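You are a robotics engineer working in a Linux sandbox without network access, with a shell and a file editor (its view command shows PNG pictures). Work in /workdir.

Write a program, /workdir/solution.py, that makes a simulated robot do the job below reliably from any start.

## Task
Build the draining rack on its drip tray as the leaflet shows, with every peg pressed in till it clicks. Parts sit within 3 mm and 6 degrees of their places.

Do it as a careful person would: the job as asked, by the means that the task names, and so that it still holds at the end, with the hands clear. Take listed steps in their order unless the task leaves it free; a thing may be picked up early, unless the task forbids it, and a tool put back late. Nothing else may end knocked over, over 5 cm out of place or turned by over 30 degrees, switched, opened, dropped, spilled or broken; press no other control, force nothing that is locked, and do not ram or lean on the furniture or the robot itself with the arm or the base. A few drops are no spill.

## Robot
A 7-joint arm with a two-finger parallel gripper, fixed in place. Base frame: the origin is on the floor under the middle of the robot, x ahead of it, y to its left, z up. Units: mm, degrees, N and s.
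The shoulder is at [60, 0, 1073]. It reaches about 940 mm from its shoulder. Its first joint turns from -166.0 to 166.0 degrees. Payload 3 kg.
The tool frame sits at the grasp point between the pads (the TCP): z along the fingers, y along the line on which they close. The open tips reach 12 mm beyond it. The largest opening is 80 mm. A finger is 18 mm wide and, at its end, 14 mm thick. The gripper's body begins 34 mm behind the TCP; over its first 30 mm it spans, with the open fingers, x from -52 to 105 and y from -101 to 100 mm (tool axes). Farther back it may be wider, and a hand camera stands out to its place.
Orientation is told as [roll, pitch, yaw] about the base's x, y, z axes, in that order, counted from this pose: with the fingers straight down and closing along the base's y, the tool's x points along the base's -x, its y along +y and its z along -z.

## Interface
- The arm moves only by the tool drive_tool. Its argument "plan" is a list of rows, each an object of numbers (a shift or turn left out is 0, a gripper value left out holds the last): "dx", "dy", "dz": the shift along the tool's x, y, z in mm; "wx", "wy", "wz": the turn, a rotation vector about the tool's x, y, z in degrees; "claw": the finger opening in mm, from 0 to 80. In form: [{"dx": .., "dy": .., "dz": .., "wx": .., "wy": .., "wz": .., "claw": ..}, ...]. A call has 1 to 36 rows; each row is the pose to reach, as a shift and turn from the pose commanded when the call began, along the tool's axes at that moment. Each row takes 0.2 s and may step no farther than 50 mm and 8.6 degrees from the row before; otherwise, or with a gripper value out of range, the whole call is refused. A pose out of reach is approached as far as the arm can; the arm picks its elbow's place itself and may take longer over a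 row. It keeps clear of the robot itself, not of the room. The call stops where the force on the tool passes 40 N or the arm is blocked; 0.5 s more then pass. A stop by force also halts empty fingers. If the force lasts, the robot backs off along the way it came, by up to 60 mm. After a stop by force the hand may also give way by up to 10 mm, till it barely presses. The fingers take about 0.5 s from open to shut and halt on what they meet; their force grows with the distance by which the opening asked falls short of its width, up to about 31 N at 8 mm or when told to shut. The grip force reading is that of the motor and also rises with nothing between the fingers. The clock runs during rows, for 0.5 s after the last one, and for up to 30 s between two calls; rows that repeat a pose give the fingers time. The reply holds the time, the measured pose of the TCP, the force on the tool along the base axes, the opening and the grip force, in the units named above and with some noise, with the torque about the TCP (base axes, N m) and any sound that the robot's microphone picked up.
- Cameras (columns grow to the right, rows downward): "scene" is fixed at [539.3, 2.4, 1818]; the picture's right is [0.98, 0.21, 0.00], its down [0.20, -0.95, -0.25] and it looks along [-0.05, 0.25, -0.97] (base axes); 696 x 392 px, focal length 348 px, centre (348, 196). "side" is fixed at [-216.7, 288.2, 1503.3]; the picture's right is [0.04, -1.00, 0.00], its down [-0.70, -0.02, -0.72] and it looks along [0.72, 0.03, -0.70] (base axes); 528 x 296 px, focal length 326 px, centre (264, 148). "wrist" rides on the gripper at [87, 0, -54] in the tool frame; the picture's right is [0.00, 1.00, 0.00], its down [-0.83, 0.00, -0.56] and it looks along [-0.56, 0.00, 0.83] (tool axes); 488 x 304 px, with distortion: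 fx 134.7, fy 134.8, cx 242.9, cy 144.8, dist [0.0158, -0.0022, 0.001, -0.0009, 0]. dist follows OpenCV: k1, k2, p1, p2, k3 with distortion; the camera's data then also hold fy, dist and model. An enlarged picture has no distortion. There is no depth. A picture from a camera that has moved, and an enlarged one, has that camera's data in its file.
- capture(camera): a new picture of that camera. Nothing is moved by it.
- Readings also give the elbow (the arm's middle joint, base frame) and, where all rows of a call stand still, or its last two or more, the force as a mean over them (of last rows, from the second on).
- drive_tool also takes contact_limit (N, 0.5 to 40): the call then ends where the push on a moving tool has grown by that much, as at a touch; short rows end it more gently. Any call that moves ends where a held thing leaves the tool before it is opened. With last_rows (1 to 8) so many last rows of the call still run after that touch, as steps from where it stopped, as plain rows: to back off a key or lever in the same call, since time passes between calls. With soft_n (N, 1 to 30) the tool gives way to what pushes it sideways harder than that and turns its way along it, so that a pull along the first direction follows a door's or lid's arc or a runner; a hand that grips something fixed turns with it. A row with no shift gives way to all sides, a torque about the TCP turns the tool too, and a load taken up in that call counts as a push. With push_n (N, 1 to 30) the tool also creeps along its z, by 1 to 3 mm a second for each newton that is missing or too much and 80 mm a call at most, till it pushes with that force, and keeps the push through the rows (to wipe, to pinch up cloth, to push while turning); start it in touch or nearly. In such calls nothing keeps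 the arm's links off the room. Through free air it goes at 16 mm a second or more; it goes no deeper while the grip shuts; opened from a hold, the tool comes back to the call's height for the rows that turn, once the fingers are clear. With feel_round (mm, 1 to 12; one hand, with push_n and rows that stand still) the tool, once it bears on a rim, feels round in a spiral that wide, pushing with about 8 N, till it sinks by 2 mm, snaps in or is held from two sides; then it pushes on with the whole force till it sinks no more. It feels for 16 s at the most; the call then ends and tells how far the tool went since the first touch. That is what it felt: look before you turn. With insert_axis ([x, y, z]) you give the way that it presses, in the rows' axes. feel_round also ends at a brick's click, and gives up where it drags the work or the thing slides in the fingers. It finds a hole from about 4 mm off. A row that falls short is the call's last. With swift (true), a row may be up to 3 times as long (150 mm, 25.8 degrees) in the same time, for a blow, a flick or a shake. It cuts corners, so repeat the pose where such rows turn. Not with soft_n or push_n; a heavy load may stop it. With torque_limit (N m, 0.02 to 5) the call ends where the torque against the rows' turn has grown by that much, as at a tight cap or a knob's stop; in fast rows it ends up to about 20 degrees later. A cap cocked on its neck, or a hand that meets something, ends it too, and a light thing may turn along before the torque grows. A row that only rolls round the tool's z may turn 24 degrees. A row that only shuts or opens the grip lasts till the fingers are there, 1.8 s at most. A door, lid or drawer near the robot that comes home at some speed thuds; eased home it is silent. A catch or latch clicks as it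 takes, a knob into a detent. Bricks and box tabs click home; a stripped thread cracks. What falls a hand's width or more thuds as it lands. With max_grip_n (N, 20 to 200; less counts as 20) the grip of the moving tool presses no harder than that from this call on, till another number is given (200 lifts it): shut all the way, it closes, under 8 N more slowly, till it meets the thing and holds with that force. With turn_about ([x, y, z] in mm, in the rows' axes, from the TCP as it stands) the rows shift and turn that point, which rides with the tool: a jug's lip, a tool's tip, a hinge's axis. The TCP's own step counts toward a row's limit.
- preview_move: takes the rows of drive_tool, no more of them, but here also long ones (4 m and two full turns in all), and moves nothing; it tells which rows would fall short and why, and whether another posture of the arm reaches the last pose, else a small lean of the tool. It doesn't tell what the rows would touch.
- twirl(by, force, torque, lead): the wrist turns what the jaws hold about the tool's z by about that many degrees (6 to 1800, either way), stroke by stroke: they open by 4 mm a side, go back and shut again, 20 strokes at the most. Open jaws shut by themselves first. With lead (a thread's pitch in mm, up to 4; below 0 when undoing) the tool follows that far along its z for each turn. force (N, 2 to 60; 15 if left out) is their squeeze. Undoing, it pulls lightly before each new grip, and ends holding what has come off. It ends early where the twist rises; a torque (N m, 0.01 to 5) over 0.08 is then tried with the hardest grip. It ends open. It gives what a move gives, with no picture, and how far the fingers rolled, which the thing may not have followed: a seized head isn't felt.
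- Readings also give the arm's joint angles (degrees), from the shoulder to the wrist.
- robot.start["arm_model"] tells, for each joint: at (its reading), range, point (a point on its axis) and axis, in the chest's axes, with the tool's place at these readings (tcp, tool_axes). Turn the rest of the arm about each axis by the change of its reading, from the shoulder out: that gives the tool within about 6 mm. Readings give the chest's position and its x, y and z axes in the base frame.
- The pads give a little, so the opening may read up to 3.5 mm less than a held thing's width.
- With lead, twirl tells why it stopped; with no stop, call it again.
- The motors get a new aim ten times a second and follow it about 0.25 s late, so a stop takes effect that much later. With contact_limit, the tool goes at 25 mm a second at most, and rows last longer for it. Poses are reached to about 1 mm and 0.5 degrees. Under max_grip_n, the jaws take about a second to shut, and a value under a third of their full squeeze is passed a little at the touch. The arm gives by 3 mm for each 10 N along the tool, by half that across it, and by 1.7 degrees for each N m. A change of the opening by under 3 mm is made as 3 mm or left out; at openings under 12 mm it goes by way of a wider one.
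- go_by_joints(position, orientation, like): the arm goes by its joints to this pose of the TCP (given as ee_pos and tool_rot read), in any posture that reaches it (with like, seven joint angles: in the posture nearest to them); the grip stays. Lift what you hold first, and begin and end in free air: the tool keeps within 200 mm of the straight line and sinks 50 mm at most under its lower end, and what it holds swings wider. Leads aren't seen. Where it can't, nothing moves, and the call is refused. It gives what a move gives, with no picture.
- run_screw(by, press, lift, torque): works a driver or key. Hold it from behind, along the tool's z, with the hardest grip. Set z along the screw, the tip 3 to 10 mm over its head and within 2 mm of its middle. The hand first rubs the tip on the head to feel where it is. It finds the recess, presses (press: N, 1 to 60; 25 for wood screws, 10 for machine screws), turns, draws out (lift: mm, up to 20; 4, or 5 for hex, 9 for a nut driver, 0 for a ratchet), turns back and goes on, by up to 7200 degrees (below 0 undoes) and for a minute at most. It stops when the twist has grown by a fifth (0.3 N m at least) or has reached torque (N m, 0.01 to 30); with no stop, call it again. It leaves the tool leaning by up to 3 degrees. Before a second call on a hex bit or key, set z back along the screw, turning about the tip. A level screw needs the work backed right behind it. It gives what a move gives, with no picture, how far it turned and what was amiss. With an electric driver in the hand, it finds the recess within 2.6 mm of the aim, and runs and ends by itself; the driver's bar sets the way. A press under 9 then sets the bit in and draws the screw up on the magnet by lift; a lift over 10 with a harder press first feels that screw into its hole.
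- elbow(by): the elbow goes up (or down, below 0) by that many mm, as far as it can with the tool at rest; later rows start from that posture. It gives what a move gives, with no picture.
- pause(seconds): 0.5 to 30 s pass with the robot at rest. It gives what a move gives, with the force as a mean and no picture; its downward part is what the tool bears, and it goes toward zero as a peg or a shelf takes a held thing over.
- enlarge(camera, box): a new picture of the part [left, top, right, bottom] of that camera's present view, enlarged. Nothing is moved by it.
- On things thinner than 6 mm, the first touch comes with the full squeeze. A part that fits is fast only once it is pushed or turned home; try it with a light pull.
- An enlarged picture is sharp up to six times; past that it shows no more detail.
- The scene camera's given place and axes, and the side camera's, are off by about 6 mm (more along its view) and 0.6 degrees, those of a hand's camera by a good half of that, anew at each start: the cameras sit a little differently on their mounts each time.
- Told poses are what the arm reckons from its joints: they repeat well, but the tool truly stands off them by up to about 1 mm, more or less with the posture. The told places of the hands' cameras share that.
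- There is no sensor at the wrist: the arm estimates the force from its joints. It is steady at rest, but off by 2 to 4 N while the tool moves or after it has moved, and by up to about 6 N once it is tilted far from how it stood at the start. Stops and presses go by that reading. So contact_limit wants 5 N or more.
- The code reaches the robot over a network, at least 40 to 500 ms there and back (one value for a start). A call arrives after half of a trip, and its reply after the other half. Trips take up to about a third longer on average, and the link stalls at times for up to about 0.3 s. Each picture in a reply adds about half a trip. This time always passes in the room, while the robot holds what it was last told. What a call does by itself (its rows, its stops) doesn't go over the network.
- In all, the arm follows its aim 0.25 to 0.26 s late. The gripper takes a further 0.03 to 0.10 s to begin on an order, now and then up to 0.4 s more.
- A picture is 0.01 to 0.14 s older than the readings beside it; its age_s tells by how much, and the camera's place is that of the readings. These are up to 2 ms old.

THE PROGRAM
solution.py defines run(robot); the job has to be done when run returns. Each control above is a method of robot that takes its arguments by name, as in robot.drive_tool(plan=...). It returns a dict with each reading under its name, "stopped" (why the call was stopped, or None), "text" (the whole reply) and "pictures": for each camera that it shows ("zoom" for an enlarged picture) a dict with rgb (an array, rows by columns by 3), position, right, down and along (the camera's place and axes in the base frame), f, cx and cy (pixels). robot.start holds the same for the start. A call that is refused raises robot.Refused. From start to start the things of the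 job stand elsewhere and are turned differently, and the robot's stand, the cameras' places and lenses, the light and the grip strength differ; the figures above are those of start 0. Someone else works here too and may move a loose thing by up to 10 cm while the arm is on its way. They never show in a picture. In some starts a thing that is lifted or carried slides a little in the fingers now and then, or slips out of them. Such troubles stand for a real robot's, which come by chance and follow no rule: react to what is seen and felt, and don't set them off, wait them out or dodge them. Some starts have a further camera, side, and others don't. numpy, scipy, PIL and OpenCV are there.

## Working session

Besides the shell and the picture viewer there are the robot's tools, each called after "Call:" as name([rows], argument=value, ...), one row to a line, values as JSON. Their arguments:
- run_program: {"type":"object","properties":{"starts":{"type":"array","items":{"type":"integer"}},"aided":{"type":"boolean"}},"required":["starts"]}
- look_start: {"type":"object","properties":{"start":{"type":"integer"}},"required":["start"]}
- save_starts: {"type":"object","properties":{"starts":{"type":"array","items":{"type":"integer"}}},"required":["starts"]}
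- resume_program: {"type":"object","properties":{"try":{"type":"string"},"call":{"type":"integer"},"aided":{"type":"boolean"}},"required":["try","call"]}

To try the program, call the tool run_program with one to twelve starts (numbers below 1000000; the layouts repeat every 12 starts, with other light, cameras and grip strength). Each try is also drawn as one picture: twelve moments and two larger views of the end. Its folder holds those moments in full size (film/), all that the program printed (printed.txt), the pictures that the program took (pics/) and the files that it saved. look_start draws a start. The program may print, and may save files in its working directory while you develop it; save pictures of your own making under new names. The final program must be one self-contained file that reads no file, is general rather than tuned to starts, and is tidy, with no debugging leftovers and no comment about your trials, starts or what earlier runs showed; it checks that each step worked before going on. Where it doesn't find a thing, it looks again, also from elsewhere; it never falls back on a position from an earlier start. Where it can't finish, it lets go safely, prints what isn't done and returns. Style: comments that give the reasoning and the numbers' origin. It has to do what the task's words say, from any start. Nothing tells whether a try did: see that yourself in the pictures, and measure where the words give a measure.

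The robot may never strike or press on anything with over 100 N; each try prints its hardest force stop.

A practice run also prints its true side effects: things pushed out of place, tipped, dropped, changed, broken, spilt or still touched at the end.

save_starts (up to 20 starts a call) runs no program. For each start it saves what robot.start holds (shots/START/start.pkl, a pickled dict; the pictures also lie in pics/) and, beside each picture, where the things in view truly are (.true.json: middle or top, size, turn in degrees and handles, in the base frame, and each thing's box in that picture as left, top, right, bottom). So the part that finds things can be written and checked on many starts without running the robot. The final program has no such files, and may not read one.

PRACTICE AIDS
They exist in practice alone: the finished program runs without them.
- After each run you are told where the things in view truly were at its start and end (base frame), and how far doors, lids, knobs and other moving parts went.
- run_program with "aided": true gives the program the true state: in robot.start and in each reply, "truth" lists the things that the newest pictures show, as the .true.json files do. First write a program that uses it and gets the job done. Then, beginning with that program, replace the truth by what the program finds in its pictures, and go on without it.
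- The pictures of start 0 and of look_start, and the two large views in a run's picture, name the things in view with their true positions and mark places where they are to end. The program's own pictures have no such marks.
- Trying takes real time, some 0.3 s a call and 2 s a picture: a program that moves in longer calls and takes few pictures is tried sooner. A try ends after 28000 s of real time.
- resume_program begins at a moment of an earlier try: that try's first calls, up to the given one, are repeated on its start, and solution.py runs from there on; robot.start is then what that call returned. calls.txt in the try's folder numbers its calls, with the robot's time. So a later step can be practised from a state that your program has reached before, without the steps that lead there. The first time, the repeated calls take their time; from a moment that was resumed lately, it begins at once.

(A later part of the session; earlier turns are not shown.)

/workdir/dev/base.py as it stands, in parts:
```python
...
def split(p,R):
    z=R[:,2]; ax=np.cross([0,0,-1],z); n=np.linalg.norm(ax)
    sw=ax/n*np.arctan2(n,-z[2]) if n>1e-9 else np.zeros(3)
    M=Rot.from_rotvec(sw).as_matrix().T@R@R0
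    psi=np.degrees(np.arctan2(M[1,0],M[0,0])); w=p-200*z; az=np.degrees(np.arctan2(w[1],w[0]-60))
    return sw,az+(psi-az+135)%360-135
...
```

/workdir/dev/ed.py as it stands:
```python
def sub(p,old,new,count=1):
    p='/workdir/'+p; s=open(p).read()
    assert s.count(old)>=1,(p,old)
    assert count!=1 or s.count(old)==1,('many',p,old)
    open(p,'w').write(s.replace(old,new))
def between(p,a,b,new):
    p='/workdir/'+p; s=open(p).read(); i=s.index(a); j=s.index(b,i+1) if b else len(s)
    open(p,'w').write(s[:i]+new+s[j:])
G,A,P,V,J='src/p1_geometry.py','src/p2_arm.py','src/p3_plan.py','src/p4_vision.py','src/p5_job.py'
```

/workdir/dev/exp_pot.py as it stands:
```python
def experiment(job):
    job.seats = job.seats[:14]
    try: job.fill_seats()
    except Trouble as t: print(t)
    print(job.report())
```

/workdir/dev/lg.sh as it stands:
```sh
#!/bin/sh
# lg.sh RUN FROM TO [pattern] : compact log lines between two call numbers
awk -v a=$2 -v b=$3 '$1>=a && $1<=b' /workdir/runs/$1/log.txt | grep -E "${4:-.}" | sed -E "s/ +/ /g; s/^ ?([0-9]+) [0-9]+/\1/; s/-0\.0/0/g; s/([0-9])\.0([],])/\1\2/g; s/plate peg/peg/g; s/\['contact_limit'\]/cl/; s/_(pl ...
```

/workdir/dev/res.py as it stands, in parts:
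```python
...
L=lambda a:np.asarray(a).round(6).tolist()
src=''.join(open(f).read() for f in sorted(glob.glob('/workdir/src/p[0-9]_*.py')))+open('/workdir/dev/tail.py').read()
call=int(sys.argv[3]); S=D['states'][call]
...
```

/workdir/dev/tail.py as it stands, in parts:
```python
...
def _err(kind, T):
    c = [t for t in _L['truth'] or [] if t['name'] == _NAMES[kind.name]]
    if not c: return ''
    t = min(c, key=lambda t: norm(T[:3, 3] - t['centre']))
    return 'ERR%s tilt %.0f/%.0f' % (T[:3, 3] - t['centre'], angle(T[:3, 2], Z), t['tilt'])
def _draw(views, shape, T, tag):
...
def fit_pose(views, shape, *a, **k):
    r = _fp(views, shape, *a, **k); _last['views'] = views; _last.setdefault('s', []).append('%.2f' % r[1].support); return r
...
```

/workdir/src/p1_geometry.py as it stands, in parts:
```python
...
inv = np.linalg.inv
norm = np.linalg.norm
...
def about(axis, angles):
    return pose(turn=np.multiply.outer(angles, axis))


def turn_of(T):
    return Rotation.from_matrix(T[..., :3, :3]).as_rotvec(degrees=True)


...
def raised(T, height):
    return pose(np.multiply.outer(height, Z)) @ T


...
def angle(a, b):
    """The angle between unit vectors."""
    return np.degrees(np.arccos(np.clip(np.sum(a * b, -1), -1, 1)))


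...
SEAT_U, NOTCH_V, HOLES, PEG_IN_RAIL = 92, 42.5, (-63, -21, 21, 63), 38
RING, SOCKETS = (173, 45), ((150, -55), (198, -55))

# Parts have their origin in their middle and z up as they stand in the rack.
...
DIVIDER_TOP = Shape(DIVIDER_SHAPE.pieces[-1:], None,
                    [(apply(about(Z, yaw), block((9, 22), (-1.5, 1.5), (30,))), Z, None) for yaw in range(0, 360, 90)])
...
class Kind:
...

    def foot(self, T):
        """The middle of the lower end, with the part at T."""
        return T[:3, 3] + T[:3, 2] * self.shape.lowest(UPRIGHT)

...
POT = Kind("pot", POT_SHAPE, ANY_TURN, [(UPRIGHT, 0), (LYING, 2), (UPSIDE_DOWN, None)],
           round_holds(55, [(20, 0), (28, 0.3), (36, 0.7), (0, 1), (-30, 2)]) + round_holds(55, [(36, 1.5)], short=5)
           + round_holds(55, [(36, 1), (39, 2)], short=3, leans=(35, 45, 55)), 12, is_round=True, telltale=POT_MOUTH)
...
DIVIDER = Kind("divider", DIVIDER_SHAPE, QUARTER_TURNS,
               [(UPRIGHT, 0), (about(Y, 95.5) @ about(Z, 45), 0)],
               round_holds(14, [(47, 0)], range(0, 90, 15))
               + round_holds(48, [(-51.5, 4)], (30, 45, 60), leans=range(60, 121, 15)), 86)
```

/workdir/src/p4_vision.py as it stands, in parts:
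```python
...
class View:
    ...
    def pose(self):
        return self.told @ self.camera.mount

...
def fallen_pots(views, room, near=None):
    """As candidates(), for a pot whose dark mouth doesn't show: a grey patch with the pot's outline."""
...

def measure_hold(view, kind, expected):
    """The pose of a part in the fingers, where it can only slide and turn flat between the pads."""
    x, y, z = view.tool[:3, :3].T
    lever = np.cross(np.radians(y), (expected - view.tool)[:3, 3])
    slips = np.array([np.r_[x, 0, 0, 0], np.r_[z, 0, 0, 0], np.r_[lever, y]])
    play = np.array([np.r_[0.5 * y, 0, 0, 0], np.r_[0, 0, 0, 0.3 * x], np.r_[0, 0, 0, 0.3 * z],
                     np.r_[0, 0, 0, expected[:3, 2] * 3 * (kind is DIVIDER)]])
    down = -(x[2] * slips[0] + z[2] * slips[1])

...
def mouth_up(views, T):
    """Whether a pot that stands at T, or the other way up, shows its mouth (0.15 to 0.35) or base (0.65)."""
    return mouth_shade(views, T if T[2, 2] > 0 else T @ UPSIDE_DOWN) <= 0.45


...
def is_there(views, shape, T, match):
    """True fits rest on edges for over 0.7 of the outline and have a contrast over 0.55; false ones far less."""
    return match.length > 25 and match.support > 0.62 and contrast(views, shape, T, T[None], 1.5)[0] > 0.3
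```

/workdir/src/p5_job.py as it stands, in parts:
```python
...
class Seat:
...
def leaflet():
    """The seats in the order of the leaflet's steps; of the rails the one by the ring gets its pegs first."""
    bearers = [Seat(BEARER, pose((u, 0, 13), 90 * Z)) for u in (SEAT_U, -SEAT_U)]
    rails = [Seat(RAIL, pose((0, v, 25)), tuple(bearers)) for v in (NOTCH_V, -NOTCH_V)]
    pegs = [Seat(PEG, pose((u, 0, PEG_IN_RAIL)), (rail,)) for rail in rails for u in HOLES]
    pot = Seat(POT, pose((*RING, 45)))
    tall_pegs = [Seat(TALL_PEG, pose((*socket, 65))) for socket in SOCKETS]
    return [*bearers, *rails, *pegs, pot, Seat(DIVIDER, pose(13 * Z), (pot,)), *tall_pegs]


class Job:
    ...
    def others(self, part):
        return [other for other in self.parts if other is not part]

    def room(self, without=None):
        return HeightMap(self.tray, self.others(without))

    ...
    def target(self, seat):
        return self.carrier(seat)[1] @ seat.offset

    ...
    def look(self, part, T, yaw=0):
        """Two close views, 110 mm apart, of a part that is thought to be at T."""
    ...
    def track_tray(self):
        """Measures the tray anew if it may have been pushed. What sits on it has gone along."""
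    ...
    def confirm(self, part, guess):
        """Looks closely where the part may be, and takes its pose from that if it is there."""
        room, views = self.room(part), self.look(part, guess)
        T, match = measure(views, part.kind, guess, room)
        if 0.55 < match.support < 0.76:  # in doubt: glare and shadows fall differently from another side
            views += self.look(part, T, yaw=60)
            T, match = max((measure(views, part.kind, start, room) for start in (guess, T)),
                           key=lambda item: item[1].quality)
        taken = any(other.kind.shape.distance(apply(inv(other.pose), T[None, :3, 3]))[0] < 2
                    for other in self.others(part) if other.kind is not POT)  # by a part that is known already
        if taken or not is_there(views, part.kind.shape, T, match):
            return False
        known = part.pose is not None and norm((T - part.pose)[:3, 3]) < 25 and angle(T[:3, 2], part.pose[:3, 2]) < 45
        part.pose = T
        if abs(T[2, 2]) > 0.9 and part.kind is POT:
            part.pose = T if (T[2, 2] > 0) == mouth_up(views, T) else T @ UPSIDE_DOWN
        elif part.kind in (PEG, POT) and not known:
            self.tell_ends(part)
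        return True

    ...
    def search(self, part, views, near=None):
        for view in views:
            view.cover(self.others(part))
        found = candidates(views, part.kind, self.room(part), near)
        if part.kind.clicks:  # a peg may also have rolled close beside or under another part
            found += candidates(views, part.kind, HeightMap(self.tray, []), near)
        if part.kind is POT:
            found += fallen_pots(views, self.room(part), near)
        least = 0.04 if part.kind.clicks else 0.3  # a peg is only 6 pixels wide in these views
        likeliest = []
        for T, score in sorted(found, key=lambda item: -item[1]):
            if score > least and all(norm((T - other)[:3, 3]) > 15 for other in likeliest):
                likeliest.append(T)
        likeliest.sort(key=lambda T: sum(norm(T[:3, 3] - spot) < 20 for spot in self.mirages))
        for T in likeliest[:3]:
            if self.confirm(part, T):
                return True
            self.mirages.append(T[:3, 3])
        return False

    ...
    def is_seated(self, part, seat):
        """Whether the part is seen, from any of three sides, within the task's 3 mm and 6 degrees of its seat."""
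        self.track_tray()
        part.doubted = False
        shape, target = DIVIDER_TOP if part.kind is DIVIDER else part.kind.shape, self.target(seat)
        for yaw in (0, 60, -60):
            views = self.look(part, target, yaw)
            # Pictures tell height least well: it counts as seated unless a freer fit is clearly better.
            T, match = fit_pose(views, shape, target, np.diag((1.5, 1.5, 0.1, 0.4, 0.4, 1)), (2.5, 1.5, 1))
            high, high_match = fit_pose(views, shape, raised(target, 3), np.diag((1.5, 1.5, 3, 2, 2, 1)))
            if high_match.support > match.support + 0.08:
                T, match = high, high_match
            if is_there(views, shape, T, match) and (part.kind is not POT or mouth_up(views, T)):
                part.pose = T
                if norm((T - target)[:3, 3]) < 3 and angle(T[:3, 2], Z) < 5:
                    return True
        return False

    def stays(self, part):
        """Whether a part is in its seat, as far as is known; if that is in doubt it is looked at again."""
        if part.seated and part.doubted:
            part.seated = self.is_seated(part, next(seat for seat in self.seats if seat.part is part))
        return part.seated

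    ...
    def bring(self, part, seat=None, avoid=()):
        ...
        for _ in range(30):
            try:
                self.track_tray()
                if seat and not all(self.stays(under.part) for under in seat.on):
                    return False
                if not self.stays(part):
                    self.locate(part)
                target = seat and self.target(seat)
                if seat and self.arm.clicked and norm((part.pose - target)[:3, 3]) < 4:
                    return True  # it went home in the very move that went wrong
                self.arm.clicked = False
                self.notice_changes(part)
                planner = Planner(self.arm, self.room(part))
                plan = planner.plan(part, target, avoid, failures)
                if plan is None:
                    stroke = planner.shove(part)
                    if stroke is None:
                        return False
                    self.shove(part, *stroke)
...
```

```bash
cd /workdir; cat > dev/sees.py <<'E'
import glob,re,sys,numpy as np,collections
R=collections.defaultdict(list)
for f in sorted(glob.glob('/workdir/runs/*/log.txt')):
    run=f.split('/')[3]
    if run<sys.argv[1]: continue
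    for l in open(f):
        m=re.search(r'see (.*?) (True|False) \[(.*?)\].* s(\S+) d(\S+) n(\d+) c(\S+) ERR\[(.*?)\]',l)
        if m:
            e=np.linalg.norm(np.array(m.group(8).split(),float))
            R[m.group(1),'T' if e<5 else 'F' if e>12 else 'm'].append((float(m.group(4)),float(m.group(5)),float(m.group(7)),int(m.group(6)),run[-4:]+':'+l.split()[0]))
for k in sorted(R):
    r=sorted(R[k],reverse=k[1]!='T'); print(k,len(r),*['%.2f/%.2f/c%.2f/n%d@%s'%x for x in r[:4]])
E
python3 dev/sees.py 016
```

```text
('bearer', 'F') 6 0.60/0.43/c0.45/n2842@7206:98 0.57/0.46/c0.43/n2438@4810:108 0.55/0.46/c0.50/n1079@3604:103 0.54/0.39/c0.39/n1649@1205:97
('bearer', 'T') 261 0.45/0.45/c0.64/n1408@1205:74 0.78/0.74/c0.76/n1096@3607:54 0.79/0.73/c0.65/n1137@3609:96 0.79/0.75/c0.65/n807@3611:105
('bearer', 'm') 1 0.69/0.58/c0.55/n1019@3607:105
('divider', 'F') 8 0.52/0.50/c0.15/n762@3604:846 0.44/0.43/c0.26/n382@7203:455 0.40/0.37/c0.11/n362@4810:585 0.39/0.39/c0.23/n378@7203:372
('divider', 'T') 129 0.78/0.77/c0.24/n26@7203:111 0.81/0.77/c0.86/n357@4801:1080 0.81/0.78/c0.85/n461@1205:507 0.81/0.81/c0.82/n515@7205:456
('divider', 'm') 3 0.81/0.77/c0.26/n56@4801:939 0.68/0.62/c0.35/n92@7203:164 0.40/0.33/c0.44/n351@3609:517
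('plate peg', 'F') 167 0.80/0.71/c0.42/n241@3600:527 0.78/0.68/c0.42/n241@3600:522 0.77/0.65/c0.40/n241@3600:517 0.73/0.67/c0.35/n390@3611:441
('plate peg', 'T') 392 0.73/0.82/c0.86/n563@6002:325 0.74/0.77/c0.86/n573@2401:284 0.77/0.78/c0.58/n286@3602:273 0.78/0.73/c0.60/n266@3600:232
('plate peg', 'm') 3 0.81/0.77/c0.38/n255@3600:396 0.75/0.61/c0.54/n590@4805:664 0.43/0.38/c0.33/n282@4805:644
('pot', 'F') 25 0.64/0.65/c0.53/n610@7203:319 0.62/0.59/c0.53/n943@7203:213 0.58/0.56/c0.56/n856@7203:469 0.58/0.55/c0.51/n831@7203:288
('pot', 'T') 130 0.67/0.70/c0.56/n993@7203:542 0.67/0.71/c0.55/n985@7203:932 0.68/0.70/c0.55/n988@7203:1063 0.68/0.70/c0.56/n994@7203:868
('rail', 'F') 20 0.87/0.70/c0.68/n1251@4805:251 0.86/0.71/c0.70/n1252@4805:209 0.83/0.66/c0.63/n1403@4805:259 0.81/0.66/c0.66/n1772@4805:217
('rail', 'T') 325 0.31/0.38/c0.24/n1820@3607:168 0.32/0.40/c0.24/n1821@3607:132 0.32/0.42/c0.42/n1839@3607:212 0.38/0.47/c0.38/n1336@3607:220
('rail', 'm') 4 0.92/0.86/c0.59/n908@3604:167 0.56/0.54/c0.40/n1386@3607:172 0.34/0.40/c0.25/n1318@3607:136 0.29/0.38/c0.23/n1321@3607:140
('tall peg', 'F') 7 0.54/0.58/c0.23/n769@3611:673 0.47/0.52/c0.35/n255@4805:932 0.46/0.50/c0.15/n316@3611:4 0.40/0.45/c0.19/n329@4801:926
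('tall peg', 'T') 70 0.72/0.68/c0.88/n723@6002:819 0.79/0.76/c0.68/n385@3611:681 0.80/0.76/c0.65/n384@3611:12 0.83/0.77/c0.65/n375@3611:44
('tall peg', 'm') 1 0.79/0.74/c0.54/n328@3607:1073
```

```bash
cd /workdir/dev; python3 - <<'E'
from ed import *
sub(G, '''    def foot(self, T):''', '''    def is_at(self, T, target):
        """Whether a part at T is within the task's 3 mm and 6 degrees of the target, with a degree to spare."""
        turns = norm(turn_of(inv(target) @ T @ self.symmetries), axis=1)
        turn = angle(T[:3, 2], target[:3, 2]) if self.is_round else turns.min()
        return norm((T - target)[:3, 3]) < 3 and turn < 5

    def foot(self, T):''')
sub(V, '''def measure_hold(''', '''def measure_seated(views, kind, target):
    """The pose of a part that is thought to be in its seat; the divider may have any turn in there."""
    shape, yaws = (DIVIDER_TOP, range(-40, 50, 10)) if kind is DIVIDER else (kind.shape, [0])
    turn = 4 if kind is DIVIDER else 1
    T, match = max((fit_pose(views, shape, start, np.diag((1.5, 1.5, 0.1, 0.4, 0.4, turn)), (2.5, 1.5, 1))
                    for start in target @ about(Z, yaws)), key=lambda item: item[1].quality)
    # Pictures tell height least well: it counts as down in its seat unless a freer fit is clearly better.
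    high, high_match = fit_pose(views, shape, raised(T, 3), np.diag((1.5, 1.5, 3, 2, 2, 1)))
    return (shape, high, high_match) if high_match.support > match.support + 0.08 else (shape, T, match)


def measure_hold(''')
sub(V, '''match.support > 0.62 and''', '''match.support > 0.65 and''')
between(J, '''        """Whether the part is seen, from any of three sides''', '''    def stays(''', '''        """Whether the part is seen in its seat, from any of three sides."""
        self.track_tray()
        part.doubted, target = False, self.target(seat)
        for yaw in (0, 60, -60):
            views = self.look(part, target, yaw)
            shape, T, match = measure_seated(views, part.kind, target)
            if is_there(views, shape, T, match) and (part.kind is not POT or mouth_up(views, T)):
                part.pose = T
                if part.kind.is_at(T, target):
                    return True
        return False

''')
sub(J, '''        room, views = self.room(part), self.look(part, guess)
''', '''        room, views = self.room(part), self.look(part, guess)
        for pot in self.others(part):
            if part.kind is DIVIDER and pot.kind is POT and norm((pot.pose - guess)[:2, 3]) < 30:
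                shape, T, match = measure_seated(views, DIVIDER, pot.pose @ DIVIDER_IN_POT)
                if is_there(views, shape, T, match):
                    part.pose = T
                    return True
''')
sub(J, '''Seat(DIVIDER, pose(13 * Z), (pot,))''', '''Seat(DIVIDER, DIVIDER_IN_POT, (pot,))''')
sub(G, '''RING, SOCKETS = (173, 45), ((150, -55), (198, -55))
''', '''RING, SOCKETS, DIVIDER_IN_POT = (173, 45), ((150, -55), (198, -55)), pose(13 * Z)
''')
sub(J, '''                if seat and self.arm.clicked and norm((part.pose - target)[:3, 3]) < 4:
                    return True  # it went home in the very move that went wrong
''', '''                if seat and part.kind.is_at(part.pose, target) and (
                        self.arm.clicked if part.kind.clicks else self.is_seated(part, seat)):
                    return True  # it went home in the very move that went wrong
''')
sub(J, '''            found += fallen_pots(views, self.room(part), near)
''', '''            found += fallen_pots(views, self.room(part), near)
''')
sub('dev/tail.py', '''    return 'ERR%s tilt %.0f/%.0f' % (T[:3, 3] - t['centre'], angle(T[:3, 2], Z), t['tilt'])''', '''    yaw = ' yaw %.1f/%.0f' % ((np.degrees(np.arctan2(T[1, 0], T[0, 0])) + 90) % 90 - 45, (t['yaw'] + 90) % 90 - 45) if kind is DIVIDER else ''
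    return 'ERR%s tilt %.0f/%.0f' % (T[:3, 3] - t['centre'], angle(T[:3, 2], Z), t['tilt']) + yaw''')
E
python3 res.py 031_start7203 exp_pot.py 405 "{'pot':1,'divider':1,'most':4,'rows':24,'seed':1}"
```

```text
(no output)
```

Call:
resume_program(try="031_start7203", call=405, aided=true)

```text
start 7203: the program ran to its end; ended at 1359 s after 481 calls; force stops 0; side effects: rack pot on the floor; picture: runs/034_start7203/film.png
truly, at the start (base frame, mm): short bearer middle [396.0, 566.0, 758.0], turned 45.0 degrees; short bearer middle [357.0, 605.0, 758.0], turned 45.0 degrees; peg rail middle [322.0, 702.0, 758.0], turned 30.0 degrees; peg rail middle [358.0, 450.0, 758.0], turned 133.0 degrees; cutlery pot middle [568.0, 213.0, 790.0], turned -14.0 degrees; cutlery divider middle [783.0, 176.0, 799.0], turned -87.0 degrees; plate peg middle [643.0, 191.0, 785.0], turned -45.0 degrees; plate peg middle [682.0, 230.0, 785.0], turned -45.0 degrees; plate peg middle [721.0, 269.0, 785.0], turned -45.0 degrees; plate peg middle [760.0, 308.0, 785.0], turned -45.0 degrees; plate peg middle [679.0, 156.0, 785.0], turned -45.0 degrees; plate peg middle [718.0, 194.0, 785.0], turned -45.0 degrees; plate peg middle [757.0, 233.0, 785.0], turned -45.0 degrees; plate peg middle [796.0, 272.0, 785.0], turned -45.0 degrees; tall glass peg middle [799.0, 346.0, 810.0], turned -45.0 degrees; tall glass peg middle [834.0, 311.0, 810.0], turned -45.0 degrees
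truly, at the end (base frame, mm): short bearer middle [469.0, 542.0, 765.0], turned 45.0 degrees; short bearer middle [600.0, 412.0, 765.0], turned 45.0 degrees; peg rail middle [277.0, 538.0, 758.0], turned 135.0 degrees; peg rail middle [565.0, 507.0, 777.0], turned 135.0 degrees; cutlery divider middle [783.0, 176.0, 799.0], turned -87.0 degrees; plate peg middle [520.0, 552.0, 815.0], turned -2.0 degrees; plate peg middle [580.0, 492.0, 815.0], turned 56.0 degrees; plate peg middle [233.0, 583.0, 796.0], turned 7.0 degrees; plate peg middle [292.0, 523.0, 796.0], turned 35.0 degrees; plate peg middle [550.0, 522.0, 815.0], turned 30.0 degrees; plate peg middle [609.0, 463.0, 815.0], turned -62.0 degrees; plate peg middle [262.0, 553.0, 796.0], turned 56.0 degrees; plate peg middle [322.0, 494.0, 796.0], turned -21.0 degrees; tall glass peg middle [799.0, 347.0, 810.0], turned -45.0 degrees; tall glass peg middle [834.0, 311.0, 810.0], turned -45.0 degrees; drip tray middle [573.0, 439.0, 757.0], turned -45.0 degrees
pot: it slipped out of the fingers
pot: it slipped out of the fingers
pot: it was not found
pot: it was not found
pot: it was not found
pot: it was not found
a pot could not be brought to its place
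Not in place: 1 x rail, 1 x pot, 1 x divider
```

```bash
cd /workdir; dev/lg.sh 034_start7203 90 900 "DROP|TROUBLE|OBST|SHOVE|PLAN|END|see (pot|div)|40 N|cands" 150 | head -30
```

```text
96 cands pot []
100 see pot False [167.1 -62.6 54.2] up[-0.93,0.37,0.01] s0.49 d0.51 n416 c0.44 ERR[ 248.8 -1100. 779.4] tilt 90/90 v011
104 see pot False [ -1.8 -55.4 27.5] up[-1,0,0] s0.39 d0.38 n247 c0.32 ERR[ 134.9 -975. 752.6] tilt 90/90 v012
112 see pot True [ 34.7 -75.5 20.5] up[-0.97,0.26,0] s0.68 d0.64 n801 c0.51 ERR[ 146.4 -1015. 745.6] tilt 90/90 v013
115 END? pot 0.68 v014
119 END? pot 0.92 v015
120 PLAN none
120 PLAN pot lean 40>50 grip [ 0. -0. 28.] open 79 VIA [-180. -125. 38.] up[0,0,1]
120 PLAN pot lean 15>75 grip [-0. -0. 28.] open 79 VIA [-180. -125. 38.] up[0,0,1]
120 PLAN pot lean 15>75 grip [-0. -0. 28.] open 79 VIA [-225. -140. 38.] up[0,0,1]
120 PLAN pot lean 15>75 grip [-0. -0. 28.] open 79 VIA [-225. -140. 38.] up[0,0,1]
120 PLAN none
120 PLAN pot lean 15>75 grip [-0. -0. 28.] open 79 VIA [-225. -140. 38.] up[0,0,1]
120 PLAN pot lean 15>75 grip [-0. -0. 28.] open 79 VIA [-225. -140. 38.] up[0,0,1]
120 PLAN pot lean 15>75 grip [-0. -0. 28.] open 79 VIA [-225. -140. 38.] up[0,0,1]
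120 OBSTACLES [('rail','[ 0.5 -42.1 25. ] up')]
126 PLAN rail lean 0>0 grip [-21. -0. 54.] open 36 VIA [-225. -140. 6.] up[0,0,1]
151 see pot False [ 32.6 -79.9 20.4] up[-1,0,0] s0.55 d0.56 n537 c0.38 ERR[ 141.8 -1016.6 745.5] tilt 90/90 v019
155 cands pot []
159 see pot False [-37.7 -57.2 33.9] up[-0.96,-0.28,0.05] s0.42 d0.43 n395 c0.46 ERR[ 108.4 -950.8 759. ] tilt 87/90 v020
163 see pot False [-39.6 -60.5 38.2] up[-0.96,-0.25,0.08] s0.46 d0.46 n429 c0.44 ERR[ 104.7 -951.8 763.3] tilt 85/90 v021
167 cands pot [('0.30',[46,-263,5]),('0.21',[67,-192,46])]
171 see pot False [ 28.8 -78.5 27.4] up[-0.97,0.26,0] s0.47 d0.48 n449 c0.37 ERR[ 140.1 -1013. 752.6] tilt 90/90 v022
175 see pot False [177.8 -20.8 38.2] up[-0.98,0.21,01] s0.48 d0.50 n419 c0.50 ERR[ 286. -1078.1 763.3] tilt 90/90 v023
179 see pot False [ 47.6 -258.9 5.5] up[-1,0,0] s0.44 d0.44 n402 c0.27 ERR[ 25.2 -1153.4 730.6] tilt 90/90 v024
191 cands pot []
195 see pot False [ 98.8 -57.4 62.3] up[-0.98,0.19,0] s0.53 d0.50 n410 c0.46 ERR[ 204.4 -1047.8 787.4] tilt 90/90 v025
199 see pot False [165.5 -63.1 55.8] up[-0.95,0.3,0.01] s0.50 d0.51 n420 c0.47 ERR[ 247.3 -1099.2 781. ] tilt 90/90 v026
203 see pot False [-38.8 -57.4 32. ] up[-1,02,0.06] s0.47 d0.51 n419 c0.49 ERR[ 107.5 -950.1 757.1] tilt 87/90 v027
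215 cands pot [('0.27',[48,-207,30]),('0.21',[44,-258,14]),('0.13',[0,-194,27])]
```

```bash
cd /workdir; cat dev/build.sh; dev/build.sh; wc -l src/*.py dev/tail.py solution.py; ls runs | tail -20
```

```text
#!/bin/sh
# build.sh [final]
cd /workdir; cat src/p[0-9]_*.py > solution.py; [ "$1" = final ] || cat dev/tail.py >> solution.py; python3 -m py_compile solution.py && wc -l solution.py
2204 solution.py
   354 src/p1_geometry.py
   176 src/p2_arm.py
   272 src/p3_plan.py
   560 src/p4_vision.py
   704 src/p5_job.py
   138 dev/tail.py
  2204 solution.py
  4408 total
024_start4801
024_start4805
024_start4810
026_start3611
027_start4810
028_start10
029_start4805
029_start4810
029_start6002
029_start6007
030_start4810
031_start7200
031_start7201
031_start7203
031_start7205
031_start7206
031_start7208
032_start7203
033_start7203
034_start7203
```

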